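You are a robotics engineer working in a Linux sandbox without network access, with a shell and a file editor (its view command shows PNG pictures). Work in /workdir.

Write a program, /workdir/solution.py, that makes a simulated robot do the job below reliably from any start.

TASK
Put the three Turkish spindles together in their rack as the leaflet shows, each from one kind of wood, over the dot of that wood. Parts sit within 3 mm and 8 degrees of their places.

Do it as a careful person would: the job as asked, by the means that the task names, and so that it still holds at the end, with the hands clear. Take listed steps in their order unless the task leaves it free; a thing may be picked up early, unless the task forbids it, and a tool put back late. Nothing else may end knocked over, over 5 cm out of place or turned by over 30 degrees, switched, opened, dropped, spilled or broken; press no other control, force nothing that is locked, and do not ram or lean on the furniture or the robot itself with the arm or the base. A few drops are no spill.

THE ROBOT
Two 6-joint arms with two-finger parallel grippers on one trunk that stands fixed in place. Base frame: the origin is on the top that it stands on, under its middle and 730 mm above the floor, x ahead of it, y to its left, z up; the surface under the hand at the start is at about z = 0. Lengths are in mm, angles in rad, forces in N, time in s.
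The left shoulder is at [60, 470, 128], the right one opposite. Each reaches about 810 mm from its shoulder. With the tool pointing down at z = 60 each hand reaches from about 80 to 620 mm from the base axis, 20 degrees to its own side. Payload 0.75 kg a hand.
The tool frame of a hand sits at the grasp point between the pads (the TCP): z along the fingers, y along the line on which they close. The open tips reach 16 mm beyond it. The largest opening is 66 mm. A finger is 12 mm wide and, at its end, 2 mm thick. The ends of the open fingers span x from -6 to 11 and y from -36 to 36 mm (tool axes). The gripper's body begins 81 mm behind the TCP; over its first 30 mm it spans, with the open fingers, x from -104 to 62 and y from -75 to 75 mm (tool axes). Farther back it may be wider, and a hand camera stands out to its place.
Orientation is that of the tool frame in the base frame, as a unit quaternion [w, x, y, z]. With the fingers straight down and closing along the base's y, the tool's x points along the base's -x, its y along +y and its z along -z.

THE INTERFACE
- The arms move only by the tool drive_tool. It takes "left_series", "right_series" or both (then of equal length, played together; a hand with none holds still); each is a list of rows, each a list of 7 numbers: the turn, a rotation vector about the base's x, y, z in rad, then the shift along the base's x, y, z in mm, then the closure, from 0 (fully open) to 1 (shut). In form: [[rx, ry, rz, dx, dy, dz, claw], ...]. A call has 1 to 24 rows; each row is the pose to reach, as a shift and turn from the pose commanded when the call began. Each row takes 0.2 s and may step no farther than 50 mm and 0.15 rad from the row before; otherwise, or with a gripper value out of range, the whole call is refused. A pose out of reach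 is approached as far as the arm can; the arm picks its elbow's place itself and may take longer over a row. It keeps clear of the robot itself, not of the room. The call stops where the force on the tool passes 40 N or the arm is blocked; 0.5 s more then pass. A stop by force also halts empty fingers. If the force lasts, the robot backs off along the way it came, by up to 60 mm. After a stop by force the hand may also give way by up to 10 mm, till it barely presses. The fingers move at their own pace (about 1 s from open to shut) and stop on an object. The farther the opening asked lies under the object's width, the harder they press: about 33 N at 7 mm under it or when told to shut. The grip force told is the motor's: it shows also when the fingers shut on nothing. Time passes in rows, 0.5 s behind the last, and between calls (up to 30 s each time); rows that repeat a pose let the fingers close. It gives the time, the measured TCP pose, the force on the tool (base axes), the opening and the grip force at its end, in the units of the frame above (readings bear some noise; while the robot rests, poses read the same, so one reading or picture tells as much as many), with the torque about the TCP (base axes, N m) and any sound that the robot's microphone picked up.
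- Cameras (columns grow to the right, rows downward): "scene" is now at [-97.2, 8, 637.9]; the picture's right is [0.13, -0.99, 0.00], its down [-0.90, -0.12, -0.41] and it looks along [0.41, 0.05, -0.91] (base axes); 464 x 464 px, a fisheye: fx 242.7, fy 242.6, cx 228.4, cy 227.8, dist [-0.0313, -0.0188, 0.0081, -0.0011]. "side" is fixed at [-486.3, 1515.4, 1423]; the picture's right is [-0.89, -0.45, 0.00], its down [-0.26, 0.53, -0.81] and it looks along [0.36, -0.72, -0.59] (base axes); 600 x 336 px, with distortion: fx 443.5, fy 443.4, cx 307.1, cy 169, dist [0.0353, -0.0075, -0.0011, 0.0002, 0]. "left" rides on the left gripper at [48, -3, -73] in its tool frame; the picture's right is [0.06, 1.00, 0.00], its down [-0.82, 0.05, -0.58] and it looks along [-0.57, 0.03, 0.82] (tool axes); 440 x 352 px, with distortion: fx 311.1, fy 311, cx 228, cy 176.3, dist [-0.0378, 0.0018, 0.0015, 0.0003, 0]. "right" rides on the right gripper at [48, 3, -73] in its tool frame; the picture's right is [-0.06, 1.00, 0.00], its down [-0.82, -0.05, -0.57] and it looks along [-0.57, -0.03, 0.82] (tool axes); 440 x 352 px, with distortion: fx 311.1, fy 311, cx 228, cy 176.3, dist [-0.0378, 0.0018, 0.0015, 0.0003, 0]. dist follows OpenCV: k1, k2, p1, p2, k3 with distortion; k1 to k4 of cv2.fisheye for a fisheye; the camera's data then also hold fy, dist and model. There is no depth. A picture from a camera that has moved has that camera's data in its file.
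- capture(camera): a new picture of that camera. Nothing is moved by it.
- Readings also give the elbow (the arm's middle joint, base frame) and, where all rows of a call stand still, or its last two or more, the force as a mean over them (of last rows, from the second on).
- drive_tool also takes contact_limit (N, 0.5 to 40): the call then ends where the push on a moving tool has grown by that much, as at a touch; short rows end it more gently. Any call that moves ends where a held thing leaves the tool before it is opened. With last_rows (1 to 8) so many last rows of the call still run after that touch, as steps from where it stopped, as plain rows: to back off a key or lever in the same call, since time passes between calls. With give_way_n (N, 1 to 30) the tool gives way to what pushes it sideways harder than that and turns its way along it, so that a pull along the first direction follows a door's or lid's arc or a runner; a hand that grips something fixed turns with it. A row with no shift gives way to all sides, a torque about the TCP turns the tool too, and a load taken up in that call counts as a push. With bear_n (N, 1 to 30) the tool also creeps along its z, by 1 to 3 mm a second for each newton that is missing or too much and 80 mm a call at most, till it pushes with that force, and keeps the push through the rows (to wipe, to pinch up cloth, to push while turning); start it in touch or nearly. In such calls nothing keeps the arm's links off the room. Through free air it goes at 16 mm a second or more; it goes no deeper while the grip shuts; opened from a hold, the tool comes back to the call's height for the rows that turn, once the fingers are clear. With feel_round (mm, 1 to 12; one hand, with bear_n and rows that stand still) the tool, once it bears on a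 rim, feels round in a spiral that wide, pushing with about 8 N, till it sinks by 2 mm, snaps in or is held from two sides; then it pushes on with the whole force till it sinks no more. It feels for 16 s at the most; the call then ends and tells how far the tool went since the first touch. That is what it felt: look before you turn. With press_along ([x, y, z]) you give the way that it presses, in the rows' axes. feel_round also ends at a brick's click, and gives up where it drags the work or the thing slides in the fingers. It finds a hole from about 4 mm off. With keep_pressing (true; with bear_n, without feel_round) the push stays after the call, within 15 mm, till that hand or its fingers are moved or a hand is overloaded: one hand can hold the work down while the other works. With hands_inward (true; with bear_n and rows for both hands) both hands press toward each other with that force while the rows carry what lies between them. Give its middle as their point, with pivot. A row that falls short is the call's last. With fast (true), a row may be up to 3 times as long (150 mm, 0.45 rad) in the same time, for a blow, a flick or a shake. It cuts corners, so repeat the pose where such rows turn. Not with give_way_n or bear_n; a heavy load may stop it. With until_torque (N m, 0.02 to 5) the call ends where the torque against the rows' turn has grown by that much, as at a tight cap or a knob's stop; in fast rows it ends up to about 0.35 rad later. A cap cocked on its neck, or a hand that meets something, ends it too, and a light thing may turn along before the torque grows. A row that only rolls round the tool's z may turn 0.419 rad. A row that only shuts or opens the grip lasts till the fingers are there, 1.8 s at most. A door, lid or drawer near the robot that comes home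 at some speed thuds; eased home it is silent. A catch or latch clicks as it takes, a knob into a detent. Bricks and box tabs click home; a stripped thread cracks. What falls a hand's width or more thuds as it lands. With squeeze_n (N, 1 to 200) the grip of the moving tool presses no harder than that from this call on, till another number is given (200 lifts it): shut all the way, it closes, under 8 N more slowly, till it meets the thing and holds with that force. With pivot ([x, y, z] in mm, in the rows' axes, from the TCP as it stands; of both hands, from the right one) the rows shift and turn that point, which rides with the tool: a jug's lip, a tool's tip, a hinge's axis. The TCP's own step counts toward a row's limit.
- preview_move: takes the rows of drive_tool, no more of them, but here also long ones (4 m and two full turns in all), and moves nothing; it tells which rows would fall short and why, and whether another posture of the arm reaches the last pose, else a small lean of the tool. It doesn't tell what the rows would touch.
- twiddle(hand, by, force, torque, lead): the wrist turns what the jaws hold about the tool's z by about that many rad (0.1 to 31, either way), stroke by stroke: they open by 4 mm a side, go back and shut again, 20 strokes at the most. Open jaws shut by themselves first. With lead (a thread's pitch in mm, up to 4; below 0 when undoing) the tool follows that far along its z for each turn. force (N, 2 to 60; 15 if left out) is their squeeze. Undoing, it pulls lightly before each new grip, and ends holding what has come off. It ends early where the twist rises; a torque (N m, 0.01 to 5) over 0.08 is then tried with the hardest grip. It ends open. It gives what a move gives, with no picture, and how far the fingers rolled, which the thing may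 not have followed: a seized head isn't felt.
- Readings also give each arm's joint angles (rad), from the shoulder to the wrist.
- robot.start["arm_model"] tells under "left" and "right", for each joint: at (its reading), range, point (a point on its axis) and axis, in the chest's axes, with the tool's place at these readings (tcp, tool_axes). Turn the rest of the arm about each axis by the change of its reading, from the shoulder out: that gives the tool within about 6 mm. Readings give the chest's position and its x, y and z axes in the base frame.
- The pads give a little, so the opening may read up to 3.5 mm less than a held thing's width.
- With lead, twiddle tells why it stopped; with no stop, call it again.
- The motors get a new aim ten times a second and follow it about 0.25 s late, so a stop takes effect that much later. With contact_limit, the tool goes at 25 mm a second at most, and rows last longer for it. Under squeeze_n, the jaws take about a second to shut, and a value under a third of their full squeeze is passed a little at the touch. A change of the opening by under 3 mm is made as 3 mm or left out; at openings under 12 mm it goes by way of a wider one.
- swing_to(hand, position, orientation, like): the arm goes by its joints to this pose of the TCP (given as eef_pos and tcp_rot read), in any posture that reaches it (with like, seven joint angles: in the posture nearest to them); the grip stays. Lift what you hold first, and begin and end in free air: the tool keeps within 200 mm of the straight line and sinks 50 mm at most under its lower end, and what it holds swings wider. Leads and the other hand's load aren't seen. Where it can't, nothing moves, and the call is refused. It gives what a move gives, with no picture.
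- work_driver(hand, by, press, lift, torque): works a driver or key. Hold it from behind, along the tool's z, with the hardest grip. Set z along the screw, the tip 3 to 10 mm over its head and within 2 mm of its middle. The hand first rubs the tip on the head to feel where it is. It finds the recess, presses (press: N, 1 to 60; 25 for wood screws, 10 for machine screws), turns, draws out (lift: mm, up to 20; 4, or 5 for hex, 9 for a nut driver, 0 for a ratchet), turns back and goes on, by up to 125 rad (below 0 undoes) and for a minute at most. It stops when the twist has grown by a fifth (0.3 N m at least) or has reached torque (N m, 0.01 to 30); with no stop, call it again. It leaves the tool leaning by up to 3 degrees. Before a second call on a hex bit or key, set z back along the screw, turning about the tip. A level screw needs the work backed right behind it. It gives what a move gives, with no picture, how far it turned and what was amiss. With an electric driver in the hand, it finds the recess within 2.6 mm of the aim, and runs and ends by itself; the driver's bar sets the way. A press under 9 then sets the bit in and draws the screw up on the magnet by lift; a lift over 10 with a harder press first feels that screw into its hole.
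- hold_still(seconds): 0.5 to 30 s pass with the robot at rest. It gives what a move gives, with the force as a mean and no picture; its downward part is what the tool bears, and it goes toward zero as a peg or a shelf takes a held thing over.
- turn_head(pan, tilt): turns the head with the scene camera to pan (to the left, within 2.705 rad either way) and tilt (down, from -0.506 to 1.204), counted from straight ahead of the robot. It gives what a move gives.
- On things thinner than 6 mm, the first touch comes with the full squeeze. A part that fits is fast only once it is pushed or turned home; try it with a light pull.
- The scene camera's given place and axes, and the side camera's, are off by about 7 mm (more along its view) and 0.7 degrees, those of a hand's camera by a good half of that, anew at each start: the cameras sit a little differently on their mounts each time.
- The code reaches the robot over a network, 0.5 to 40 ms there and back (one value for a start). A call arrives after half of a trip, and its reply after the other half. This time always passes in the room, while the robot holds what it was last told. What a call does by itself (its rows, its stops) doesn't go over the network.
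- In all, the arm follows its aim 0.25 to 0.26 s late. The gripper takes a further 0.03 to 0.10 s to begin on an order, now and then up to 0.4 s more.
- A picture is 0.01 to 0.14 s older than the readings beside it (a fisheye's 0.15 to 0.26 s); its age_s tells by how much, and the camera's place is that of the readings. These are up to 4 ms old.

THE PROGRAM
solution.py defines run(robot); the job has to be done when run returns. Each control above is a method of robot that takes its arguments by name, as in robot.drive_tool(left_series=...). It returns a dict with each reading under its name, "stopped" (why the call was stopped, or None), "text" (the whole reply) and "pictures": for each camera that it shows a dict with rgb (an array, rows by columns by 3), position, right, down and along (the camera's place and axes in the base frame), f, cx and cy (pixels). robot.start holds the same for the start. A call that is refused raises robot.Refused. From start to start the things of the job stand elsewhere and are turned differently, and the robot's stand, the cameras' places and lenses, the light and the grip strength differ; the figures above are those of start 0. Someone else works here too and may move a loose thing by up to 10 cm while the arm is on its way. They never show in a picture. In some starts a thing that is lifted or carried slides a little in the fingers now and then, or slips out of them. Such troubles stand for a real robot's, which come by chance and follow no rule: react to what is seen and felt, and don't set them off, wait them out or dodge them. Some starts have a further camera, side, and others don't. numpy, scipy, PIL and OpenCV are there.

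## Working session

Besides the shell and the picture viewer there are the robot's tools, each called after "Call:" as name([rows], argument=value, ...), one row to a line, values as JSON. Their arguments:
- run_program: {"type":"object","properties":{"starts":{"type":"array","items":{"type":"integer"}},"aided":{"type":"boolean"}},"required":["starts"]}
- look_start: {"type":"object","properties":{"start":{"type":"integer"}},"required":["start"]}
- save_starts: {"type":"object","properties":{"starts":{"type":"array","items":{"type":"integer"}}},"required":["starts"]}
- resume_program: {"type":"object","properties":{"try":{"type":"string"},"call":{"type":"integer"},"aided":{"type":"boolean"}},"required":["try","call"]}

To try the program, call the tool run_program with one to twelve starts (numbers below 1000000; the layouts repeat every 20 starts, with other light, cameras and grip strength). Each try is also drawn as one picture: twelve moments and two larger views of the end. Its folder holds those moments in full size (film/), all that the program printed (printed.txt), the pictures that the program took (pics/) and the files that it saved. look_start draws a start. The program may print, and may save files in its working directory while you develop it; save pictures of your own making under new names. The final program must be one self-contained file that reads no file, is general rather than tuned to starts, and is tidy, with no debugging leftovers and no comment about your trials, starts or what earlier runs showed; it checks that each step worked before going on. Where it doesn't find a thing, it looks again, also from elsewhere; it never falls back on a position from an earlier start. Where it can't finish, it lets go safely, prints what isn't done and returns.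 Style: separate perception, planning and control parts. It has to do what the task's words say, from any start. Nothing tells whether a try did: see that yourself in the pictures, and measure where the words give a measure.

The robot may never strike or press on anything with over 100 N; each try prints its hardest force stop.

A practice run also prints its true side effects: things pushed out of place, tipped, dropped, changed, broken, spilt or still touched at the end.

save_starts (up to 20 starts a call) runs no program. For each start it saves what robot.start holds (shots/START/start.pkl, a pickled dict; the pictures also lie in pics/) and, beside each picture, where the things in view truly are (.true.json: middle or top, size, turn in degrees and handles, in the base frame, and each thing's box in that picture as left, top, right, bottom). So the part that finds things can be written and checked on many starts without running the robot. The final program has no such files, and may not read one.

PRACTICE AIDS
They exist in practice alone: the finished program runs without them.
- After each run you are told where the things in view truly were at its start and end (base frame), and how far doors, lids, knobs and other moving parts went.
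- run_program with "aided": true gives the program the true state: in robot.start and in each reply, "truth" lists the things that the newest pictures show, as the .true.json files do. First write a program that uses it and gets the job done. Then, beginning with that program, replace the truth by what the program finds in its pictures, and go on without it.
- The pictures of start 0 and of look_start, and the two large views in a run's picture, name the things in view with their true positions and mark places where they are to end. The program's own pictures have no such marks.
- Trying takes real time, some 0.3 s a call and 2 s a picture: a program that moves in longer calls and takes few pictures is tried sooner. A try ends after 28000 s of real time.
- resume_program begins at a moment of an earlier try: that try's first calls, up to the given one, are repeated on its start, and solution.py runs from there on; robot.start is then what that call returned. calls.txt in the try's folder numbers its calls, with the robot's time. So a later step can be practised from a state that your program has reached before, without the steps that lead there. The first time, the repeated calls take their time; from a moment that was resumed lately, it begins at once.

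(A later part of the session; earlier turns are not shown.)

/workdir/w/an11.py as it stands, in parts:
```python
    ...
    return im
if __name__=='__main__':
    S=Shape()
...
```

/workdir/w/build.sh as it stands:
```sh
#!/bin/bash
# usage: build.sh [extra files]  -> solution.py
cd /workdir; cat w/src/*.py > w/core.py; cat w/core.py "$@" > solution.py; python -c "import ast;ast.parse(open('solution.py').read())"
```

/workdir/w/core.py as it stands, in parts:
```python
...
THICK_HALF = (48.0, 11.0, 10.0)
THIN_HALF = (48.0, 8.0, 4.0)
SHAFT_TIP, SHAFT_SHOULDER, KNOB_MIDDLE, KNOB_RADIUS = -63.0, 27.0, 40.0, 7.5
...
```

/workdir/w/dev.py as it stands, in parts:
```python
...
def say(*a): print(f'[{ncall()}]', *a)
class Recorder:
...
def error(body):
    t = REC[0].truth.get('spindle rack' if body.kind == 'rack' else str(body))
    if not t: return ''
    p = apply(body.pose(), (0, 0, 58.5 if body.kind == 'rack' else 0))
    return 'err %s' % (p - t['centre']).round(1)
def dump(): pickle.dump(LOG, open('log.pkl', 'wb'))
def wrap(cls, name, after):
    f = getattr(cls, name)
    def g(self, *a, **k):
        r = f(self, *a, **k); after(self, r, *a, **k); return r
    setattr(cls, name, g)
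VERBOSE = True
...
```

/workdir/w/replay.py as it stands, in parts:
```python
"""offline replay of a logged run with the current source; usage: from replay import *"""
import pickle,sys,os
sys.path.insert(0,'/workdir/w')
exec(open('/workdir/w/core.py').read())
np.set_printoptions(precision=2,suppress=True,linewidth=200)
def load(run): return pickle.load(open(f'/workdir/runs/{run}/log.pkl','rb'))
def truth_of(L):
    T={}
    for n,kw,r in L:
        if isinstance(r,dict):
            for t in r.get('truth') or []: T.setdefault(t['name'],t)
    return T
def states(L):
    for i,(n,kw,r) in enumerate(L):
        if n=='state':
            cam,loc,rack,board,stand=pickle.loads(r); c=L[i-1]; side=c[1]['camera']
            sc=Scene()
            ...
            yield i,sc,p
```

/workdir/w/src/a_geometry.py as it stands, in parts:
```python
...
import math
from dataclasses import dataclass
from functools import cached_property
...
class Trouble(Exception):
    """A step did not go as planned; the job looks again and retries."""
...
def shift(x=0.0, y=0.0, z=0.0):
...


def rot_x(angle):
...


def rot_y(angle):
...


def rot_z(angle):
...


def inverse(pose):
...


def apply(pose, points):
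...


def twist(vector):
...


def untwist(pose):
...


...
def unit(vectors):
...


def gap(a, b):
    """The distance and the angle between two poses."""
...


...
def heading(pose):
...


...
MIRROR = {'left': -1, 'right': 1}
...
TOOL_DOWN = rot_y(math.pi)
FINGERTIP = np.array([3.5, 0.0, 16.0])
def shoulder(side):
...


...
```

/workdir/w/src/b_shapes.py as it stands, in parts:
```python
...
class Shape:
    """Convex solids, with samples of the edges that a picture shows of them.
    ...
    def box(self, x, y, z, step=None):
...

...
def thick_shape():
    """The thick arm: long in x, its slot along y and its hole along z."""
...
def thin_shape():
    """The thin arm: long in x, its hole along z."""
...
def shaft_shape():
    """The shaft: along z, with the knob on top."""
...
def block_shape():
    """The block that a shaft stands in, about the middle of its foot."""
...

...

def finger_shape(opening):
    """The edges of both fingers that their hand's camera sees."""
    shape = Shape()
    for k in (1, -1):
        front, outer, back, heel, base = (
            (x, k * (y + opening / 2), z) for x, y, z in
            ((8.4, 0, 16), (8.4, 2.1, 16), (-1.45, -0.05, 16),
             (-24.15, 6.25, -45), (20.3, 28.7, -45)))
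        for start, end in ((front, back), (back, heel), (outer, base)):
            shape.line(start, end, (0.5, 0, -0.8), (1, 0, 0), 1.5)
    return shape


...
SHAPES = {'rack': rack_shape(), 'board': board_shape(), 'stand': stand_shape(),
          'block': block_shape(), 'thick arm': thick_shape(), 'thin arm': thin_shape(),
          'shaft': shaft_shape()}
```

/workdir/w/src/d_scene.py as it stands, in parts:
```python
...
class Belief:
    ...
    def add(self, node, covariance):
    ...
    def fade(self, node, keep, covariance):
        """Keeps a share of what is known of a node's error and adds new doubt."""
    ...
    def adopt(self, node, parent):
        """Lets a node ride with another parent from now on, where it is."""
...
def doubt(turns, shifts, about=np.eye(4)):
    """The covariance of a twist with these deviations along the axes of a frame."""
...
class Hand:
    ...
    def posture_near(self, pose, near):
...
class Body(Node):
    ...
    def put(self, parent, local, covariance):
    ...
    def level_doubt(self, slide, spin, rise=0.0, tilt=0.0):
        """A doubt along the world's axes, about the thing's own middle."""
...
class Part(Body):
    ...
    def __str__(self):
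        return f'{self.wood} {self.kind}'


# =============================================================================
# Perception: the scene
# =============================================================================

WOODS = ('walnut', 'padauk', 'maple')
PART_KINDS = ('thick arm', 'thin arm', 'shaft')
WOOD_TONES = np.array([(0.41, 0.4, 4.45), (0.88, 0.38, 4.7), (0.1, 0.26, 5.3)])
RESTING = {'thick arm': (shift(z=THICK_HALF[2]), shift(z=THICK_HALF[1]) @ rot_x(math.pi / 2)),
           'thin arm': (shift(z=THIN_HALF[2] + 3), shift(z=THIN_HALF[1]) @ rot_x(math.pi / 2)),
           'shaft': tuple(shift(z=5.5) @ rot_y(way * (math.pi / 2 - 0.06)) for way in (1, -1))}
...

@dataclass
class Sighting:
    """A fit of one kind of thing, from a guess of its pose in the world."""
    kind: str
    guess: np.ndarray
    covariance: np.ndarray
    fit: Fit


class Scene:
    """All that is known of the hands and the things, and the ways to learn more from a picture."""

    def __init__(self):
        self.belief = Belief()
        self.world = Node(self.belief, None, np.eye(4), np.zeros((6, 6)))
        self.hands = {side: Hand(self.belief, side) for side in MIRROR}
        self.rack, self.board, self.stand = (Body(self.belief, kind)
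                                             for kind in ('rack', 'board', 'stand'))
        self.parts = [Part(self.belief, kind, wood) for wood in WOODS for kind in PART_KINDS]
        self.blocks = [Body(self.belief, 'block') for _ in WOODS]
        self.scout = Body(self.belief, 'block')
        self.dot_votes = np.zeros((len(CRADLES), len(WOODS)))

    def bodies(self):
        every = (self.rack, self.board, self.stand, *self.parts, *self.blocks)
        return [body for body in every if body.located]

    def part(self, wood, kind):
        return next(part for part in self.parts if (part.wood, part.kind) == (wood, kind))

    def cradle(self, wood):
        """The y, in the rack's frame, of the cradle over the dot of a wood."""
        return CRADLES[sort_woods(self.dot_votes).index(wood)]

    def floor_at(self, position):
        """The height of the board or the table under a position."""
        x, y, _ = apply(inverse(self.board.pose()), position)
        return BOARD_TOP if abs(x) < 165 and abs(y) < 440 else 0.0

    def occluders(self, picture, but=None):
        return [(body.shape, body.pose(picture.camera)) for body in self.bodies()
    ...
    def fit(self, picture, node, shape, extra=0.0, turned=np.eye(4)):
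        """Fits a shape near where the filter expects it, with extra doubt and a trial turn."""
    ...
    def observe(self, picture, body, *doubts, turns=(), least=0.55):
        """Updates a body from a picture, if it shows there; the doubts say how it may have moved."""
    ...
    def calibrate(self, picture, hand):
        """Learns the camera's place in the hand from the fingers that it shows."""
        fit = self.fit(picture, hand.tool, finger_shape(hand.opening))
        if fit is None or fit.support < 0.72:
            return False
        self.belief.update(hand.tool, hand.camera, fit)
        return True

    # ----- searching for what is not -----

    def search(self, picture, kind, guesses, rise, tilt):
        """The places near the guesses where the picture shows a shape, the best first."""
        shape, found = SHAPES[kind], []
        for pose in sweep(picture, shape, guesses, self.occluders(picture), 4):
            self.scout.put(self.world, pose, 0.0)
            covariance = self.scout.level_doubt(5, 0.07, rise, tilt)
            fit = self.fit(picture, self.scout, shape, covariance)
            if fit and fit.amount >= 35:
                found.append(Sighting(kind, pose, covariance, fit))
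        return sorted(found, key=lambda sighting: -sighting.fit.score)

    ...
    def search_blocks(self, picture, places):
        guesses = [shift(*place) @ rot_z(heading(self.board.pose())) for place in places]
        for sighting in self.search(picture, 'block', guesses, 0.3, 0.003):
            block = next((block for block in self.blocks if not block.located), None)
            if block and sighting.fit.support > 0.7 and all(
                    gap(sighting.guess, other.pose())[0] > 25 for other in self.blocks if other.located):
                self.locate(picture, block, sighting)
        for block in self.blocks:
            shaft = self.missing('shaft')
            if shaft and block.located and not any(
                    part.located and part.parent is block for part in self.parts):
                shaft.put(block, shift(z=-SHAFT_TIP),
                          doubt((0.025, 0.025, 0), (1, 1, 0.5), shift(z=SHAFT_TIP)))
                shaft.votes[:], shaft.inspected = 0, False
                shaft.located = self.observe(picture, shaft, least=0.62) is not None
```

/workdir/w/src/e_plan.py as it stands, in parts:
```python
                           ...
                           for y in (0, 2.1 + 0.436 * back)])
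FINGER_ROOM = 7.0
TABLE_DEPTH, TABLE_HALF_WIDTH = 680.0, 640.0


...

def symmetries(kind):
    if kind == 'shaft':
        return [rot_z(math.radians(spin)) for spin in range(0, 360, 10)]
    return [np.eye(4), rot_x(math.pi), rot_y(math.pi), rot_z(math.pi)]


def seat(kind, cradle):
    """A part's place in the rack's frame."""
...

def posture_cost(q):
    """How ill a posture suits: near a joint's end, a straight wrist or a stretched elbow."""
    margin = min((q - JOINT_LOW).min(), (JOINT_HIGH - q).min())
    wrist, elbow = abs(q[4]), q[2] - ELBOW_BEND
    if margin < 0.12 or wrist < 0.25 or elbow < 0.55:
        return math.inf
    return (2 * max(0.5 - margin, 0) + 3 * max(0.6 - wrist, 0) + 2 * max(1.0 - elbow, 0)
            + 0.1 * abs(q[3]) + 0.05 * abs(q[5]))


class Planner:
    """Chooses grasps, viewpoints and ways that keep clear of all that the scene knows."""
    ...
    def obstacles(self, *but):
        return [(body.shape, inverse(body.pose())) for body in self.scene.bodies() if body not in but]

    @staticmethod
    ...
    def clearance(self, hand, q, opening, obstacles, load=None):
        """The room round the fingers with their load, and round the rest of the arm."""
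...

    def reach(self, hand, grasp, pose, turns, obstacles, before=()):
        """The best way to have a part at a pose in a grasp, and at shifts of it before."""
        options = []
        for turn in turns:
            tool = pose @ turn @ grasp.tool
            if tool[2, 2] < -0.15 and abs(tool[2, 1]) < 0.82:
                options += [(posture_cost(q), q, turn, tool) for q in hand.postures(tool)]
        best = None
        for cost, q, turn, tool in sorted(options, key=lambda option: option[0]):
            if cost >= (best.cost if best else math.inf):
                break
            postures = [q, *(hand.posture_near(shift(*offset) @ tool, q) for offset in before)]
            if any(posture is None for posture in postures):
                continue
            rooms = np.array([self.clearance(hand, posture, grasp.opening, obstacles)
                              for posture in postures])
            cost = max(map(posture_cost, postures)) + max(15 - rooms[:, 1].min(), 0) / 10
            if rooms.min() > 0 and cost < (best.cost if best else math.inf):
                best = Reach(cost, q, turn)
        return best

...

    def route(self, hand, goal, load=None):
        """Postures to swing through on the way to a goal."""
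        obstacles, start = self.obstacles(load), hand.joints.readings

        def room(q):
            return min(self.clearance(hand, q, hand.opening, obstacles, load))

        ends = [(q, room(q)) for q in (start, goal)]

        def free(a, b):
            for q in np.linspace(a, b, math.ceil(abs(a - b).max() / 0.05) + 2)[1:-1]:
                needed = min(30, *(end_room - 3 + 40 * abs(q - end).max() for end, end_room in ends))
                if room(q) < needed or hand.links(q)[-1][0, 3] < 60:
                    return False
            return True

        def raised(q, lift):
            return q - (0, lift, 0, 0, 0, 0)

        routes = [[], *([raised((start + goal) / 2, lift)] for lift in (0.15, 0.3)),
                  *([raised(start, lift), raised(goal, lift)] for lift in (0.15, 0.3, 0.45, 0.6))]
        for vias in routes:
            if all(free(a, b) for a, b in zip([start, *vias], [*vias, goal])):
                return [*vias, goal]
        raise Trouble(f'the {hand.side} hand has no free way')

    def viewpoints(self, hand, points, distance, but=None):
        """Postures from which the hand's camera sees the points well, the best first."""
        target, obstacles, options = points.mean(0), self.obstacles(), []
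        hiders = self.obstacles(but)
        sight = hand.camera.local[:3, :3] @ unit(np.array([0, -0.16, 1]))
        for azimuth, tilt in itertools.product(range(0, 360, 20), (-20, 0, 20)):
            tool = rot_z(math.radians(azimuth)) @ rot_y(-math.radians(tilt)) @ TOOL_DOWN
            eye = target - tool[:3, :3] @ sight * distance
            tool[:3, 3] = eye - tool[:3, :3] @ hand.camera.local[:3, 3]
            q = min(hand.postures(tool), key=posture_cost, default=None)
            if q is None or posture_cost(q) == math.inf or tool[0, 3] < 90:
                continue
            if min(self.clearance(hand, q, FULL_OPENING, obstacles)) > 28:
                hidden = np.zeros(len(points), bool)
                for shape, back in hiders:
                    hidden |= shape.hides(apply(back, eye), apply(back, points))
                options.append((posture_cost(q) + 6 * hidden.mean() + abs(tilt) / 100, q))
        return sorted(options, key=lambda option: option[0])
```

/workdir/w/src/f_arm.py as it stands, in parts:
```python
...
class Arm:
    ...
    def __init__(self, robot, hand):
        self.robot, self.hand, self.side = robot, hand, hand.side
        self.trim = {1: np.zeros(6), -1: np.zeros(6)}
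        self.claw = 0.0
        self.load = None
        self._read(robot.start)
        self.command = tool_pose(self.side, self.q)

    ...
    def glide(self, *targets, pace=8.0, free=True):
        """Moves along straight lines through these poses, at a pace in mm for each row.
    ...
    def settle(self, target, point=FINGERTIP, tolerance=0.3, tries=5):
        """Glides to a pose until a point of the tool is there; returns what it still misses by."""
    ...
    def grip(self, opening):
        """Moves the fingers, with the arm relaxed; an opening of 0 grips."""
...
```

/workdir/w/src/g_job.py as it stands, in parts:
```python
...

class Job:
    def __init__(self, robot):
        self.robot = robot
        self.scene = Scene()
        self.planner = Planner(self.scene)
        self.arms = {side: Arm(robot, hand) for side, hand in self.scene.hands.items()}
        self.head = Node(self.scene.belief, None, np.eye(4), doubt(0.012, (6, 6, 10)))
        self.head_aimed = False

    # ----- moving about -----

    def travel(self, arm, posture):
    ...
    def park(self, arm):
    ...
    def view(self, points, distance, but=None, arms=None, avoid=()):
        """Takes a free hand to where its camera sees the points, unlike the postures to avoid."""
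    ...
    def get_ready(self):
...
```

View /workdir/w/a.png

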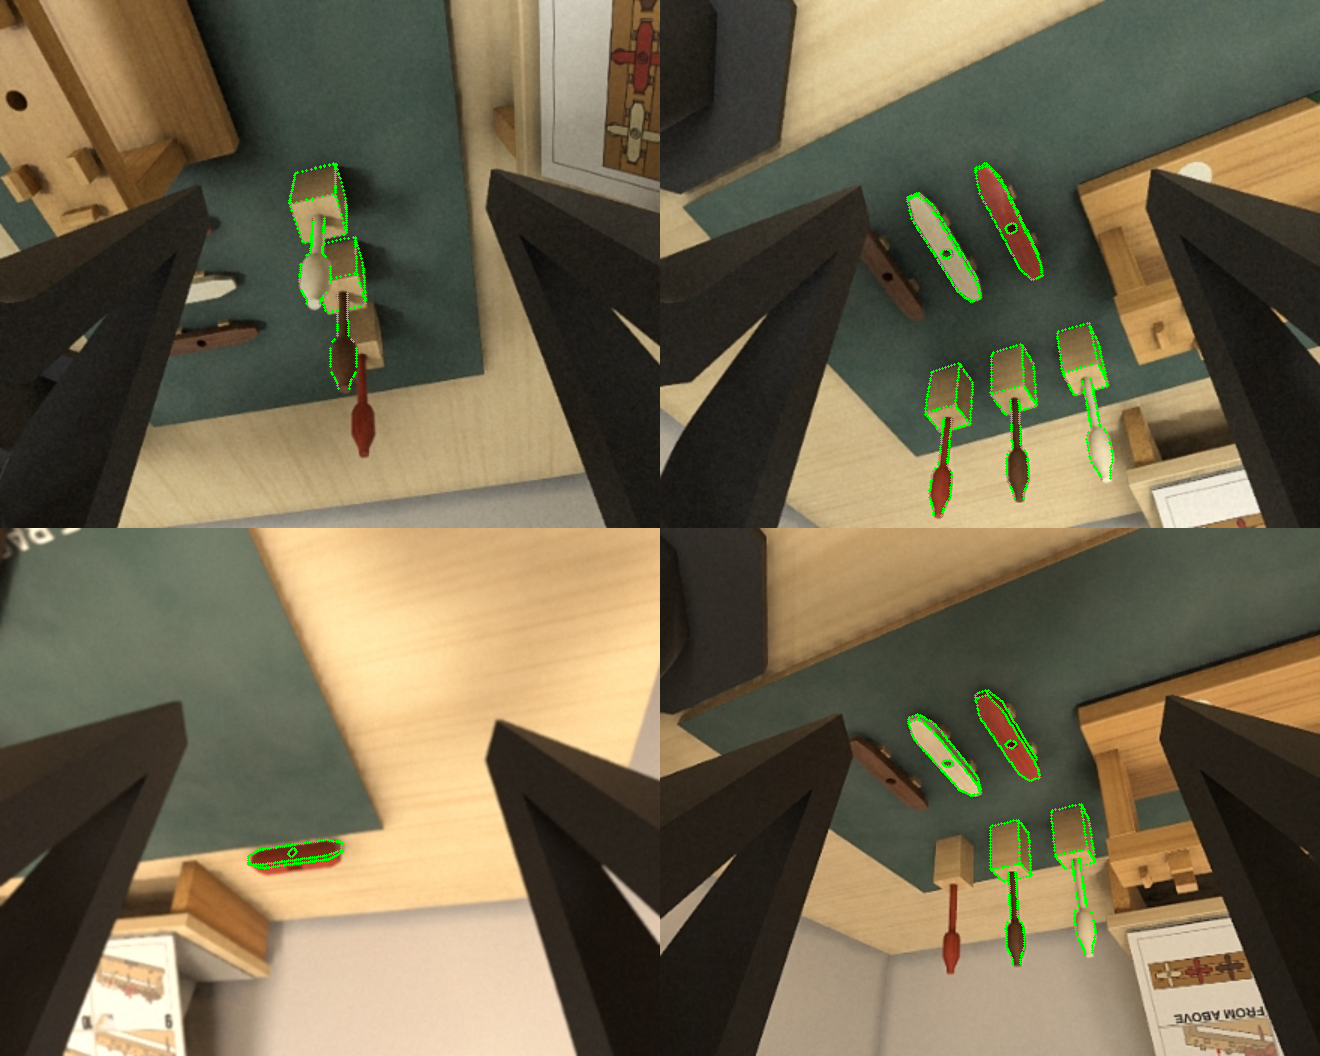

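```bash
cd /workdir; python - <<'E'
p='w/src/d_scene.py'; s=open(p).read()
s=s.replace('''                    gap(sighting.guess, other.pose())[0] > 25 for other in self.blocks if other.located):
''','''                    gap(sighting.fit.pose, other.pose(picture.camera))[0] > 25
                    for other in self.blocks if other.located):
''')
s=s.replace("            if fit and fit.amount >= 35:\n","            if fit and fit.amount >= 35 and np.linalg.norm(fit.step) < 4.5:\n")
s=s.replace('''    # ----- searching for what is not -----
''','''    def take_in_hand(self, hand, part, across):
        """The pads have squared the part up and centred it."""
        local = part.pose(hand.tool)
        normal = local[:3, :3] @ across
        squaring = twist([*np.cross(normal, (0, np.sign(normal[1]), 0)), 0, 0, 0])
        local = shift(*FINGERTIP) @ squaring @ shift(*-FINGERTIP) @ local
        local[1, 3] = 0
        part.put(hand.tool, local, 0.0)
        self.belief.fade(part, 1.0, part.grip_doubt(1.2, 0.03))

    # ----- searching for what is not -----
''')
s=s.replace('''        return f'{self.wood} {self.kind}'
''','''        return f'{self.wood} {self.kind}'

    def grip_doubt(self, slide, pivot):
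        """The doubt of a part that may have slid and pivoted between the pads."""
        askew = 0.008 + 0.1 * pivot
        return doubt((askew, pivot, askew), (slide, 0.2, slide), inverse(self.local) @ shift(*FINGERTIP))
''')
open(p,'w').write(s)

p='w/src/e_plan.py'; s=open(p).read()
a=s.index("@dataclass\nclass Grasp"); b=s.index("def symmetries")
s=s[:a]+'''@dataclass
class Grasp:
    """The tool's pose on a part, the axis and width that it grips and the way that it leaves."""
    tool: np.ndarray
    across: np.ndarray
    width: float
    way_off: np.ndarray
    cost: float

    @property
    def opening(self):
        return self.width + 2 * FINGER_ROOM


@dataclass
class Reach:
    """A posture that has a part at a pose; turn takes the part's frame to the grasp's."""
    cost: float
    posture: np.ndarray
    turn: np.ndarray


@dataclass
class Pick:
    """A hand and a grasp to take a part with; as a relay, only to put it down elsewhere."""
    side: str
    grasp: Grasp
    reach: Reach
    cost: float
    relay: bool


def bar_grasp(half, along, depth, tilt, lean=0, rolled=False):
    """Grips a bar from above, the fingertips down to a depth below its top."""
    width, height = half[:0:-1] if rolled else half[1:]
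    tilt, lean = math.radians(tilt), math.radians(lean)
    height += 5 * abs(math.sin(tilt)) + (width + FINGER_ROOM) * abs(math.sin(lean)) - depth
    roll = rot_x(math.pi / 2 * rolled)
    tool = (roll @ shift(along, -height * math.tan(lean), height) @ rot_x(lean) @ rot_y(-tilt)
            @ TOOL_DOWN @ shift(*-FINGERTIP))
    return Grasp(tool, roll[:3, 1], 2 * width, (roll @ rot_x(lean))[:3, 2],
                 2 * tilt ** 2 + 4 * abs(lean) + abs(along) / 40)


def shaft_grasp(tilt, beyond):
    """Grips the knob from the side, the fingertips that far beyond its axis."""
    tool = (shift(z=KNOB_MIDDLE) @ rot_y(math.radians(tilt)) @ TOOL_DOWN
            @ shift(-FINGERTIP[0], 0, beyond - FINGERTIP[2]))
    return Grasp(tool, np.array([0.0, 1, 0]), 2 * KNOB_RADIUS, -tool[:3, 2],
                 abs(tilt - 68) / 20 + (6 - beyond) / 3)


def final_grasps(kind):
    """The grasps in which a part can be put into the spindle."""
    if kind == 'thick arm':
        return [bar_grasp(THICK_HALF, along, 16, tilt)
                for along in (0, -8) for tilt in (0, 10, 20, 30, -10, -20)]
    if kind == 'thin arm':
        return [bar_grasp(THIN_HALF, -26, 6.8, tilt) for tilt in (0, 10, 20, 30)]
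    return [shaft_grasp(tilt, beyond) for tilt in (62, 68, 74) for beyond in (6, 3.5)]


def relay_grasps(kind):
    """The grasps in which a part can be carried to a handier place, or rolled over."""
    if kind == 'shaft':
        return [shaft_grasp(tilt, 3.5) for tilt in (50, 70, 90, 110, 130)]
    half, depth = (THICK_HALF, 16) if kind == 'thick arm' else (THIN_HALF, 6.8)
    leans = (0, 12, -12, 24, -24, 34, -34) if kind == 'thick arm' else (0,)
    places = list(itertools.product((0, -24, 24), (0, 20, 40, -20, -40)))
    return [*(bar_grasp(half, along, depth, tilt, lean) for along, tilt in places for lean in leans),
            *(bar_grasp(half, along, 9, tilt, rolled=True) for along, tilt in places)]


'''+s[b:]
a=s.index("    def reach(self"); b=s.index("    def route(self")
s=s[:a]+'''    def reach(self, hand, grasp, pose, turns, obstacles, offsets=()):
        """The best way to have a part at a pose in a grasp, and at these offsets from it."""
        options = []
        for turn in turns:
            tool = pose @ turn @ grasp.tool
            if tool[2, 2] < -0.15:
                options += [(posture_cost(q), q, turn, tool) for q in hand.postures(tool)]
        best = None
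        for cost, q, turn, tool in sorted(options, key=lambda option: option[0]):
            if cost >= (best.cost if best else math.inf):
                break
            off = (pose @ turn)[:3, :3] @ grasp.way_off
            postures = [q, *(hand.posture_near(shift(*offset) @ tool, q)
                             for offset in (20 * off, 45 * off, *offsets))]
            if any(posture is None for posture in postures):
                continue
            rooms = np.array([self.clearance(hand, posture, grasp.opening, obstacles)
                              for posture in postures])
            cost = max(map(posture_cost, postures)) + max(15 - rooms[:, 1].min(), 0) / 10
            if rooms.min() > 0 and cost < (best.cost if best else math.inf):
                best = Reach(cost, q, turn)
        return best

    def pick_reach(self, hand, part, pose, grasp, obstacles):
        """The fingers must close about level on a part."""
        slope = 0.1 if part.kind == 'shaft' else 0.5
        turns = [turn for turn in symmetries(part.kind)
                 if abs((pose @ turn)[2, :3] @ grasp.across) < slope]
        return self.reach(hand, grasp, pose, turns, obstacles, [(0, 0, 60)])

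    def seat_pose(self, part):
        return self.scene.rack.pose() @ seat(part.kind, self.scene.cradle(part.wood))

    def way_in(self, part):
        """The direction in which a part goes into its seat, and from how far before it."""
        rack = self.scene.rack.pose()
        return {'thick arm': (-rack[:3, 2], 16), 'thin arm': (rack[:3, 0], 64),
                'shaft': (-rack[:3, 2], 95)}[part.kind]

    def seat_reach(self, hand, part, grasp):
        """The best way to bring a part to its seat in a grasp."""
        direction, distance = self.way_in(part)
        start = -direction * distance
        turns = [np.eye(4)] if part.kind == 'thin arm' else symmetries(part.kind)
        return self.reach(hand, grasp, self.seat_pose(part), turns, self.obstacles(part),
                          [start / 2, start, start + (0, 0, 30)])

    def seatings(self, part):
        """The hands and grasps that can put a part in, with their costs, the cheapest first."""
        options = [(side, grasp, self.seat_reach(hand, part, grasp))
                   for side, hand in self.scene.hands.items() for grasp in final_grasps(part.kind)]
        return sorted(((side, grasp, grasp.cost + reach.cost) for side, grasp, reach in options
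                       if reach), key=lambda option: option[2])

    def best_pick(self, part, pose, options, relay):
        obstacles, best = self.obstacles(part), None
        for side, grasp, cost in options:
            if best and cost >= best.cost:
                break
            reach = self.pick_reach(self.scene.hands[side], part, pose, grasp, obstacles)
            if reach and (best is None or cost + reach.cost < best.cost):
                best = Pick(side, grasp, reach, cost + reach.cost, relay)
        return best

    def pick(self, part, relayed):
        """How to take a part: straight to its seat unless that is much worse than a relay."""
        seatings = self.seatings(part)
        direct = self.best_pick(part, part.pose(), seatings, False)
        if direct and (relayed or direct.cost < seatings[0][2] + 2):
            return direct
        options = [(side, grasp, grasp.cost) for side in MIRROR for grasp in relay_grasps(part.kind)]
        relay = self.best_pick(part, part.pose(), sorted(options, key=lambda option: option[2]), True)
        if direct and (relay is None or direct.cost < seatings[0][2] + 2 + relay.cost):
            return direct
        if relay is None:
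            raise Trouble(f'no hand can take the {part} where it lies')
        return relay

    def spots(self, part):
        """Free places on the table where a part lies flat."""
        obstacles = self.obstacles(part, self.scene.board)
        resting = shift(z=THIN_HALF[2]) if part.kind == 'thin arm' else RESTING[part.kind][0]
        outline = [(x, 0, 30) for x in np.linspace(-60, 60, 7)]
        for x, y, yaw in itertools.product((115, 210), range(-225, 301, 75), range(0, 180, 45)):
            pose = shift(x, y) @ rot_z(math.radians(yaw))
            floors = {self.scene.floor_at(apply(pose, (a, b, 0))) for a in (-55, 55) for b in (-30, 30)}
            spheres = np.c_[apply(pose, outline), np.full(7, 10.0)]
            if len(floors) == 1 and self.room(spheres, obstacles).min() > 12:
                yield shift(z=max(floors)) @ pose @ resting

    def drop_off(self, hand, part, grasp):
        """Where and how to put a held part down so that it is best taken to its seat from there.

        A bar that is held on its side is set on an edge, leaning so far that it falls flat.
        """
        obstacles, seatings, best = self.obstacles(part), self.seatings(part), None
        leans = [np.eye(4)]
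        if abs(grasp.across[2]) > 0.7:
            _, width, height = THICK_HALF if part.kind == 'thick arm' else THIN_HALF
            rise = width * math.sin(ROLL_LEAN) + height * (math.cos(ROLL_LEAN) - 1)
            leans = [shift(z=rise) @ rot_x(way * ROLL_LEAN) for way in (1, -1)]
        for spot, lean in itertools.product(self.spots(part), leans):
            turns = [turn for turn in symmetries(part.kind)
                     if part.kind != 'shaft' or abs((spot @ turn)[2, 1]) < 0.1]
            reach = self.reach(hand, grasp, spot @ lean, turns, obstacles, [(0, 0, 50)])
            if reach and (best is None or reach.cost + seatings[0][2] < best[0]):
                onward = self.best_pick(part, spot, seatings, False)
                cost = reach.cost + (onward.cost if onward else 50)
                if best is None or cost < best[0]:
                    best = cost, spot @ lean @ reach.turn, reach.posture
        if best is None:
            raise Trouble(f'there is no place to put the {part} down')
        return best[1:]

    def hover(self, hand, tool, near, load=None):
        """A pose at or above the tool's from which the arm can swing freely, with its posture."""
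        obstacles, best = self.obstacles(load), None
        inward = unit((shoulder(hand.side) - tool[:3, 3]) * (1, 1, 0))
        for rise in (0, 20, 40, 70, 105, 140):
            for back in (0, 0.3, 0.6):
                pose = shift(*(inward * back * rise + (0, 0, rise))) @ tool
                q = hand.posture_near(pose, near)
                if q is not None and posture_cost(q) < math.inf:
                    room = min(self.clearance(hand, q, hand.opening, obstacles, load))
                    if room > 22:
                        return pose, q
                    if best is None or room > best[0]:
                        best = room, pose, q
        if best is None:
            raise Trouble(f'the {hand.side} hand has no room to come and go')
        return best[1:]

'''+s[b:]
s=s.replace("FINGER_ROOM = 7.0\n","FINGER_ROOM = 7.0\nROLL_LEAN = math.radians(37)\n")
s=s.replace("6 * hidden.mean() + abs(tilt) / 100","6 * hidden.mean() + (tilt + 10) ** 2 / 800")
s=s.replace('''def posture_cost(q):''','''def misfit(kind, pose, goal):
    """How far the worst end or edge of a part is from where it would be at a goal."""
    points = (np.array([(0, 0, -20.0), (0, 0, 50)]) if kind == 'shaft' else
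              np.array([(48.0, 0, 0), (-48, 0, 0), (0, 10, 0), (0, 0, 10)]))
    turns = [np.eye(4)] if kind == 'shaft' else symmetries(kind)
    return min(np.linalg.norm(apply(pose @ turn, points) - apply(goal, points), axis=1).max()
               for turn in turns)


def posture_cost(q):''')
open(p,'w').write(s)

p='w/src/f_arm.py'; s=open(p).read()
s=s.replace("        self.load = None\n","        self.load = self.grasp = None\n        self.way_back = []\n")
open(p,'w').write(s)

p='w/src/g_job.py'; s=open(p).read()
s+='''
    def look(self, arm):
        """A picture from a hand, after which its load and the rack are known afresh."""
        scene, picture = self.scene, arm.picture()
        if arm.load:
            self.feel_load(arm)
            part = arm.load
            if not scene.observe(picture, part, part.grip_doubt(1, 0.04), part.grip_doubt(6, 0.3)):
                part.inspected = False
        rack = scene.rack
        scene.observe(picture, rack, rack.level_doubt(1.5, 0.006))
        return picture

    def feel_load(self, arm):
        part = arm.load
        if arm.hand.opening < arm.grasp.width - 5:
            self.let_go(arm)
            part.located = False
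            raise Trouble(f'the {part} slipped from the fingers')

    def follow(self, part, picture):
        """Finds a part that is not held again near where it was; else it counts as lost."""
        turns = [] if part.inspected or part.kind == 'shaft' else [rot_x(math.pi / 2)]
        if not self.scene.observe(picture, part, part.level_doubt(1.5, 0.03, 1.5, 0.03),
                                  part.level_doubt(7, 0.15, 4, 0.12), turns=turns, least=0.6):
            part.located = False
            raise Trouble(f'the {part} is not where it was')

    def inspect(self, part):
        """Looks at a part closely from two sides, and at the others in its spindle."""
        seen = []
        for _ in range(2):
            arm = self.view(apply(part.pose(), part.shape.core), 190, but=part, avoid=seen)
            if arm is None:
                break
            seen.append((arm.side, arm.q))
            picture = self.look(arm)
            self.follow(part, picture)
            for other in self.scene.parts:
                if (other is not part and other.located and other.wood == part.wood
                        and other.parent is self.scene.rack):
                    self.scene.observe(picture, other, other.level_doubt(1.5, 0.03, 1.5, 0.03))
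        part.inspected = True

    # ----- handling -----

    def come_to(self, arm, tool, posture):
        """Brings the tool to a pose near things, from free air above it."""
        hover, q = self.planner.hover(arm.hand, tool, posture, arm.load)
        self.travel(arm, q)
        arm.way_back = [hover]

    def withdraw(self, arm):
        """Takes the hand out into free air along the way that was noted."""
        way, arm.way_back = arm.way_back, []
        if way:
            arm.glide(*way, pace=10, free=False)

    def plan_retreat(self, arm, offset):
        """Notes the way that leads by an offset and then up into free air."""
        clear = shift(*offset) @ arm.pose()
        arm.way_back = [clear, self.planner.hover(arm.hand, clear, arm.q, arm.load)[0]]

    def pick(self, part, pick):
        arm, grasp = self.arms[pick.side], pick.grasp
        part.turn(pick.reach.turn)
        planned = part.pose()

        def tool(off):
            return part.pose() @ shift(*grasp.way_off * off) @ grasp.tool

        arm.grip(grasp.opening)
        self.come_to(arm, tool(45), pick.reach.posture)
        for off, tolerance in ((45, 3.0), (20, 1.5), (0, 0.8)):
            arm.settle(tool(off), tolerance=tolerance)
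            arm.way_back.insert(0, tool(max(off, 20)))
            self.follow(part, self.look(arm))
            if misfit(part.kind, part.pose(), planned) > 12:
                raise Trouble(f'the {part} has been moved')
        if gap(arm.pose(), tool(0))[0] > 1.5:
            arm.settle(tool(0), tolerance=0.8)
        direction, distance = self.planner.way_in(part)
        before = self.planner.seat_pose(part)[:3, 3] - part.pose()[:3, 3]
        engaged = part.parent is self.scene.rack and np.linalg.norm(np.cross(before, direction)) < 5
        arm.grip(0)
        if abs(arm.hand.opening + 1.5 - grasp.width) > 3.5:
            arm.grip(grasp.opening)
            part.inspected = False
            raise Trouble(f'the grip on the {part} failed')
        self.scene.take_in_hand(arm.hand, part, grasp.across)
        arm.load, arm.grasp = part, grasp
        self.look(arm)
        self.plan_retreat(arm, direction * min(before @ direction - distance, 0) if engaged else
                          (0, 0, 55 if part.kind == 'shaft' else 25))
        self.withdraw(arm)
        self.look(arm)

    def held_grasp(self, arm):
        return replace(arm.grasp, tool=inverse(arm.load.local))

    def let_go(self, arm, parent=None):
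        """Opens the fingers; the part stays where it is, on the table or in the rack."""
        part, arm.load = arm.load, None
        self.scene.belief.adopt(part, parent or self.scene.world)
        self.scene.belief.fade(part, 1.0, part.level_doubt(0.7, 0.015, 0.7, 0.015))
        part.inspected = False
        arm.grip(arm.grasp.opening - 6 * (abs(arm.grasp.across[2]) > 0.7))

    def put_down(self, arm):
        """Lays the held part on a free place of the table."""
        part = arm.load
        goal, posture = self.planner.drop_off(arm.hand, part, self.held_grasp(arm))

        def tool(height):
            return shift(z=height) @ goal @ inverse(part.local)

        self.come_to(arm, tool(30), posture)
        self.look(arm)
        arm.settle(tool(6), tolerance=1.5)
        arm.glide(tool(-1.5), pace=3, free=False)
        self.let_go(arm)
        self.plan_retreat(arm, goal[:3, :3] @ arm.grasp.way_off * 30)
        self.withdraw(arm)
        self.scene.belief.fade(part, 1.0, part.level_doubt(1, 0.02, 1, 0.02))
        if abs(arm.grasp.across[2]) > 0.7:
            part.located = False

    def put_in(self, arm):
        """Lines the held part up before its seat, slides it home and lets go."""
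        part, planner = arm.load, self.planner
        reach = planner.seat_reach(arm.hand, part, self.held_grasp(arm))
        if reach is None:
            return False
        distance = planner.way_in(part)[1]

        def tool(before):
            direction = planner.way_in(part)[0]
            return shift(*-direction * before) @ planner.seat_pose(part) @ reach.turn @ inverse(part.local)

        self.come_to(arm, tool(distance + 6), reach.posture)
        held = part.local
        for before, tolerance in ((distance + 6, 1.5), (distance, 0.5), (distance, 0.5)):
            self.look_at_seat(arm)
            if misfit(part.kind, part.local, held) > 4:
                raise Trouble(f'the {part} has slid in the fingers')
            nose = apply(part.local, NOSES[part.kind])
            if np.linalg.norm(apply(arm.pose(), nose) - apply(tool(before), nose)) > tolerance:
                arm.settle(tool(before), nose, tolerance)
        arm.way_back.insert(0, tool(distance))
        for before in STATIONS[part.kind]:
            self.press(arm, tool(before), planner.way_in(part)[0])
        self.look_at_seat(arm)
        self.let_go(arm, self.scene.rack)
        self.plan_retreat(arm, part.pose()[:3, :3] @ arm.grasp.way_off * 30)
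        self.withdraw(arm)
        return True

    def look_at_seat(self, arm):
        picture = self.look(arm)
        for other in self.scene.parts:
            if other.located and other.wood == arm.load.wood and other.parent is self.scene.rack:
                self.scene.observe(picture, other, other.level_doubt(0.5, 0.01, 0.3, 0.01))

    def press(self, arm, tool, direction):
        """Moves a short way in touch; where the part catches, it is worked round in small circles."""
        sideways = unit(np.cross(direction, (0, 1, 0))), np.array([0.0, 1, 0])
        for radius in (0, 0.8, 1.5, 2.2):
            circle = [shift(*radius * (math.cos(a) * sideways[0] + math.sin(a) * sideways[1])) @ tool
                      for a in np.arange(9) * np.pi / 4] if radius else []
            arm.glide(*circle, tool, pace=3, free=False)
            self.feel_load(arm)
            if direction @ (tool[:3, 3] - arm.pose()[:3, 3]) < 2.5:
                return
        raise Trouble(f'the {arm.load} does not go in')

    # ----- the order of work -----

    def is_seated(self, part):
        return (part.located and part.parent is self.scene.rack
                and misfit(part.kind, part.pose(), self.planner.seat_pose(part)) < 2)

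    def next_part(self):
        """The first part, in the leaflet's order, that has not been seen in its seat."""
        parts = (self.scene.part(wood, kind) for wood in WOODS for kind in PART_KINDS)
        return next((part for part in parts if not (self.is_seated(part) and part.inspected)), None)

    def advance(self, part):
        """Takes the next step with a part."""
        arm = next((arm for arm in self.arms.values() if arm.load), None)
        lost = next((other for other in self.scene.parts if not other.located), None)
        if arm:
            if not self.put_in(arm):
                self.put_down(arm)
        elif not part.located:
            self.search(None if part.parent is None else part.pose()[:3, 3])
        elif not part.inspected:
            self.inspect(part)
        else:
            pick = self.planner.pick(part, part in self.relayed)
            self.pick(part, pick)
            if pick.relay:
                self.relayed.add(part)
                self.put_down(self.arms[pick.side])

    def run(self):
        self.get_ready()
        troubles = 0
        while (part := self.next_part()) and troubles < 6:
            try:
                self.advance(part)
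            except Trouble as trouble:
                print(trouble)
                troubles += 1
                for arm in self.arms.values():
                    self.withdraw(arm)
        for arm in self.arms.values():
            self.park(arm)
'''
s=s.replace("        self.head_aimed = False\n","        self.head_aimed = False\n        self.relayed = set()\n",1)
s=s.replace("class Job:",'''NOSES = {'thick arm': (0, 0, 0), 'thin arm': (48, 0, 0), 'shaft': (0, 0, SHAFT_TIP)}
STATIONS = {'thick arm': (8, 3, -1),
            'thin arm': (56, 51, 46, 40, 32, 22, 12, 5, 0),
            'shaft': (87, 82, 76, 70, 62, 54, 44, 32, 20, 10, 4, -1)}


class Job:''')
open(p,'w').write(s)
p='w/src/a_geometry.py'; s=open(p).read()
s=s.replace("from dataclasses import dataclass","from dataclasses import dataclass, replace")
open(p,'w').write(s)
E
cat > w/main.py <<'E'
def _glide(self, r, *t, **k):
    if not k.get('free', True) and VERBOSE:
        d = untwist(t[-1] @ inverse(self.pose())); say('   push miss', (t[-1][:3, 3] - self.pose()[:3, 3]).round(1), (d[:3] * 1000).round(0), 'F', REC[0].last[self.side + '_ft_force'])
wrap(Arm, 'glide', _glide)
wrap(Arm, 'settle', lambda self, r, *a, **k: VERBOSE and say('   settled %.2f' % r))
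wrap(Arm, 'grip', lambda self, r, o: VERBOSE and say('   grip', o, self.hand.opening))
def _pick(self, r, part, relayed): say('PLAN', part, r.side, 'relay' if r.relay else 'direct', 'cost %.2f' % r.cost, r.reach.posture)
wrap(Planner, 'pick', _pick)
def announce(name):
    f = getattr(Job, name)
    def g(self, *a, **k):
        say(name.upper(), *(str(x) if isinstance(x, Body) else x.side for x in a if isinstance(x, (Body, Arm))), 't=%.0f' % REC[0].last['time_s']); return f(self, *a, **k)
    setattr(Job, name, g)
for n in ('search', 'inspect', 'pick', 'put_in', 'put_down'): announce(n)
def _insp(self, r, part):
    if part.parent is self.scene.rack: say('  misfit', part, '%.2f' % misfit(part.kind, part.pose(), self.planner.seat_pose(part)))
wrap(Job, 'inspect', _insp)
def run(robot):
    robot = Recorder(robot); job = JOB[0] = Job(robot)
    out = sys.stdout; sys.stdout = open('trace.txt', 'w')
    try: job.run()
    except Exception: traceback.print_exc(file=sys.stdout)
    sys.stdout.close(); sys.stdout = out
    print(''.join(l for l in open('trace.txt') if not l.startswith('[') or 'STOPPED' in l or 'REFUSED' in l)[-1500:])
    dump()
E
w/build.sh w/dev.py w/main.py
cat > w/plantest.py <<'E'
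from replay import *
import json,glob,time
def scene_of(n):
    T={}
    for f in glob.glob(f'/workdir/shots/{n}/pics/*.true.json'):
        for t in json.load(open(f))['things']: T[t['name']]=t
    sc=Scene(); yc=T['spindle rack']['centre'][1]; z=np.zeros((6,6))
    sc.rack.put(sc.world,shift(315,yc,9),z); sc.board.put(sc.world,shift(335,yc,0),z); sc.stand.put(sc.world,shift(524.5,yc,0),z)
    sc.dot_votes=np.eye(3); bl=iter(sc.blocks)
    for p in sc.parts:
        t=T.get(str(p))
        if t is None: print(n,'no truth',p); continue
        P=shift(*t['centre'])
        if p.kind=='thick arm': P=P@rot_z(math.radians(t['yaw']))@(rot_x(math.pi/2) if t['centre'][2]==11 else np.eye(4))
        p.put(sc.world,P,z)
        if p.kind=='shaft': next(bl).put(sc.world,P@shift(z=-63),z)
    return sc
if __name__=='__main__':
  for n in map(int,sys.argv[1:]):
    sc=scene_of(n); pl=Planner(sc); s=f'{n:2d} '; t0=time.time()
    for p in sc.parts:
        if not p.located: continue
        relayed=False
        try:
          for k in range(3):
            pk=pl.pick(p,relayed); s+=f'{pk.side[0].upper()}{pk.cost:.1f}'
            if not pk.relay: break
            p.turn(pk.reach.turn); g,q=pl.drop_off(sc.hands[pk.side],p,pk.grasp); relayed=True
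            p.local=g if abs(pk.grasp.across[2])<.7 else shift(g[0,3],g[1,3],sc.floor_at(g[:3,3])+10)@rot_z(heading(g)); s+=f'>({g[0,3]:.0f},{g[1,3]:.0f})'
        except Trouble as e: s+=f'!!{e}'
        s+=' | '; p.put(sc.rack,seat(p.kind,sc.cradle(p.wood)),np.zeros((6,6)))
    print(s,round(time.time()-t0),'s')
E
cd w; (python plantest.py 0 1 2 3 4 5 6 7 8 9 > /tmp/p1 & python plantest.py 10 11 12 13 14 15 16 17 18 19 > /tmp/p2; wait); cat /tmp/p1 /tmp/p2
```

```text
 0 L0.2 | R0.1>(115,0)L0.7 | R0.6 | L2.1 | R1.7 | R0.4 | L0.3>(115,75)R0.2 | R0.7 | R0.3 |  2 s
 1 L0.1 | R0.1>(115,0)L0.7 | R0.6 | L0.5 | R1.7 | R0.4 | L1.6>(115,-75)R0.0 | R0.7 | R0.3 |  2 s
 2 L2.4>(115,0)L0.0 | R0.3>(115,0)L0.7 | R0.4 | L1.0 | R1.0 | R0.4 | R2.3 | R0.7 | R0.4 |  2 s
 3 L0.3 | R2.4 | R0.8 | L0.1>(115,0)R0.0 | R0.9 | R0.4 | L0.0>(115,0)R0.0 | R0.7 | R0.4 |  2 s
 4 L0.0!!there is no place to put the walnut thick arm down | R0.1>(115,0)L0.7 | R0.6 | L0.9 | R1.7 | R0.4 | L0.4>(115,75)R0.2 | R0.7 | R0.3 |  2 s
 5 L0.1 | R0.3>(115,0)L0.7 | R0.4 | L2.9 | R1.0 | R0.4 | L0.1>(115,0)R0.0 | R0.7 | R0.4 |  2 s
 6 L0.0 | R0.1>(115,0)L0.7 | R0.6 | L1.3 | R1.7 | R0.4 | L0.0>(115,0)R0.0 | R0.7 | R0.3 |  2 s
 7 L0.0 | R0.1>(115,0)L0.7 | R0.6 | L0.1!!there is no place to put the padauk thick arm down | R1.7 | R0.4 | L0.7>(115,-75)R0.0 | R0.7 | R0.3 |  2 s
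 8 L0.3 | R0.1>(115,0)L0.7 | R0.6 | L0.5 | R1.7 | R0.4 | L0.0>(115,0)R0.0 | R0.7 | R0.3 |  2 s
 9 L3.0>(115,0)L0.2 | R2.4 | R0.8 | L0.0>(115,0)R0.0 | R0.9 | R0.4 | L0.3>(115,-75)R0.0 | R0.7 | R0.4 |  3 s
10 L0.2 | R0.1>(115,0)L0.7 | R0.6 | L0.4 | R1.7 | R0.4 | L1.6>(115,-75)R0.0 | R0.7 | R0.3 |  2 s
11 L0.6 | R0.1>(115,0)L0.7 | R0.6 | L0.5 | R1.7 | R0.4 | L0.0>(115,0)R0.0 | R0.7 | R0.3 |  2 s
12 L0.4 | R0.1>(115,0)L0.7 | R0.6 | L0.5 | R1.7 | R0.4 | L0.2>(115,0)R0.0 | R0.7 | R0.3 |  2 s
13 L3.7>(115,75)L0.2 | R2.4 | R0.8 | L0.0>(115,0)R0.0 | R0.9 | R0.4 | L0.0>(115,0)R0.0 | R0.7 | R0.4 |  3 s
14 L0.1 | R0.1>(115,0)L0.7 | R1.1 | L1.5 | R0.4>(115,75)L0.7 | R0.4 | L1.2 | R0.9 | R0.4 |  2 s
15 L0.2 | R0.1>(115,0)L0.7 | R0.6 | L0.4 | R1.7 | R0.4 | L2.3>(115,-75)R0.0 | R0.7 | R0.3 |  2 s
16 L0.1 | R0.1>(115,0)L0.7 | R0.6 | L0.5 | R1.7 | R0.4 | L0.3>(115,-75)R0.0 | R0.7 | R0.3 |  2 s
17 L0.3 | R0.1>(115,0)L0.7 | R1.1 | L0.2 | R0.4>(115,75)L0.7 | R0.4 | L1.1 | R0.9 | R0.4 |  1 s
18 L0.4 | R0.1>(115,0)L0.7 | R1.1 | L1.4 | R0.4>(115,75)L0.7 | R0.4 | L1.4 | R0.9 | R0.4 |  2 s
19 L0.0 | R0.1>(115,0)L0.7 | R0.6 | L0.3 | R1.7 | R0.4 | L0.9>(115,0)R0.0 | R0.7 | R0.3 |  2 s
```

```bash
cd /workdir; python - <<'E'
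p='w/src/b_shapes.py'; s=open(p).read()
s=s.replace('''def finger_shape(''','''def trunk_shape():
    """The head's mast and the feet of both arms."""
    shape = Shape()
    shape.box((-48, 48), (-48, 48), (0, 15))
    shape.box((-100, 28), (-28, 28), (0, 650))
    for k in (1, -1):
        shape.box((-45, 160), (k * 372, k * 568), (0, 22))
        shape.box((5, 115), (k * 415, k * 525), (0, 165))
    return shape


def finger_shape(''')
s=s.replace("'block': block_shape(), 'thick arm': thick_shape(), 'thin arm': thin_shape(),\n          'shaft': shaft_shape()}","'trunk': trunk_shape(), 'block': block_shape(), 'thick arm': thick_shape(),\n          'thin arm': thin_shape(), 'shaft': shaft_shape()}")
open(p,'w').write(s)
p='w/src/e_plan.py'; s=open(p).read()
s=s.replace('''        return [(body.shape, inverse(body.pose())) for body in self.scene.bodies() if body not in but]
''','''        things = [(body.shape, inverse(body.pose())) for body in self.scene.bodies() if body not in but]
        return [*things, (SHAPES['trunk'], np.eye(4))]
''')
open(p,'w').write(s)
E
w/build.sh w/dev.py w/main.py; cd w; python plantest.py 0 3 5 13 14
```

```text
 0 L0.2 | R0.1>(115,-150)L1.2 | R0.6 | L2.1 | R1.7 | R0.4 | L0.3>(115,150)R0.7 | R0.7 | R0.3 |  2 s
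 3 L0.3 | R2.4 | R0.8 | L0.1>(115,150)R0.7 | R0.9 | R0.4 | L0.0>(115,150)R0.7 | R0.7 | R0.4 |  3 s
 5 L0.1 | R0.3>(115,-150)L1.2 | R0.4 | L2.9 | R1.0 | R0.4 | L0.1>(115,150)R0.7 | R0.7 | R0.4 |  2 s
13 L3.7>(115,225)L0.2 | R2.4 | R0.8 | L0.0>(115,150)R0.7 | R0.9 | R0.4 | L0.0>(115,150)R0.7 | R0.7 | R0.4 |  4 s
14 L0.1 | R0.1>(115,-150)L1.2 | R1.1 | L1.5 | R0.4>(115,150)L0.7 | R0.4 | L1.2 | R0.9 | R0.4 |  2 s
```

Call:
run_program(starts=[5], aided=true)

```text
start 5: the program ran to its end; ended at 440 s after 227 calls; force stops 0; side effects: turkish walnut thin is still touched; picture: runs/012_start5/film.png
truly, at the start (base frame, mm): walnut thick arm middle [438.0, 268.0, 19.0], turned 90.0 degrees; walnut thin arm middle [275.0, -360.0, 19.0], turned -90.0 degrees; walnut shaft middle [406.0, -314.0, 72.0], turned -90.0 degrees; padauk thick arm middle [445.0, 25.0, 19.0], turned 2.0 degrees; padauk thin arm middle [275.0, -260.0, 19.0], turned -90.0 degrees; padauk shaft middle [404.0, -374.0, 72.0], turned -90.0 degrees; maple thick arm middle [259.0, 297.0, 19.0], turned 48.0 degrees; maple thin arm middle [275.0, -310.0, 19.0], turned -90.0 degrees; maple shaft middle [406.0, -254.0, 72.0], turned -90.0 degrees; spindle rack middle [315.0, -30.0, 68.0], turned -90.0 degrees; spindle rack kit board middle [335.0, -30.0, 27.0], turned -90.0 degrees; spindle rack leaflet middle [621.0, -30.0, 213.0], turned -90.0 degrees
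truly, at the end (base frame, mm): walnut thick arm middle [315.0, 82.0, 125.0], turned 90.0 degrees; walnut thin arm middle [259.0, -445.0, 289.0], turned -90.0 degrees; walnut shaft middle [406.0, -314.0, 72.0], turned -90.0 degrees; padauk thick arm middle [445.0, 25.0, 19.0], turned 2.0 degrees; padauk thin arm middle [275.0, -260.0, 19.0], turned -90.0 degrees; padauk shaft middle [404.0, -374.0, 72.0], turned -90.0 degrees; maple thick arm middle [259.0, 297.0, 19.0], turned 48.0 degrees; maple thin arm middle [275.0, -310.0, 19.0], turned -90.0 degrees; maple shaft middle [406.0, -254.0, 72.0], turned -90.0 degrees
there is no place to put the walnut thin arm down
there is no place to put the walnut thin arm down
there is no place to put the walnut thin arm down
there is no place to put the walnut thin arm down
there is no place to put the walnut thin arm down
there is no place to put the walnut thin arm down
```

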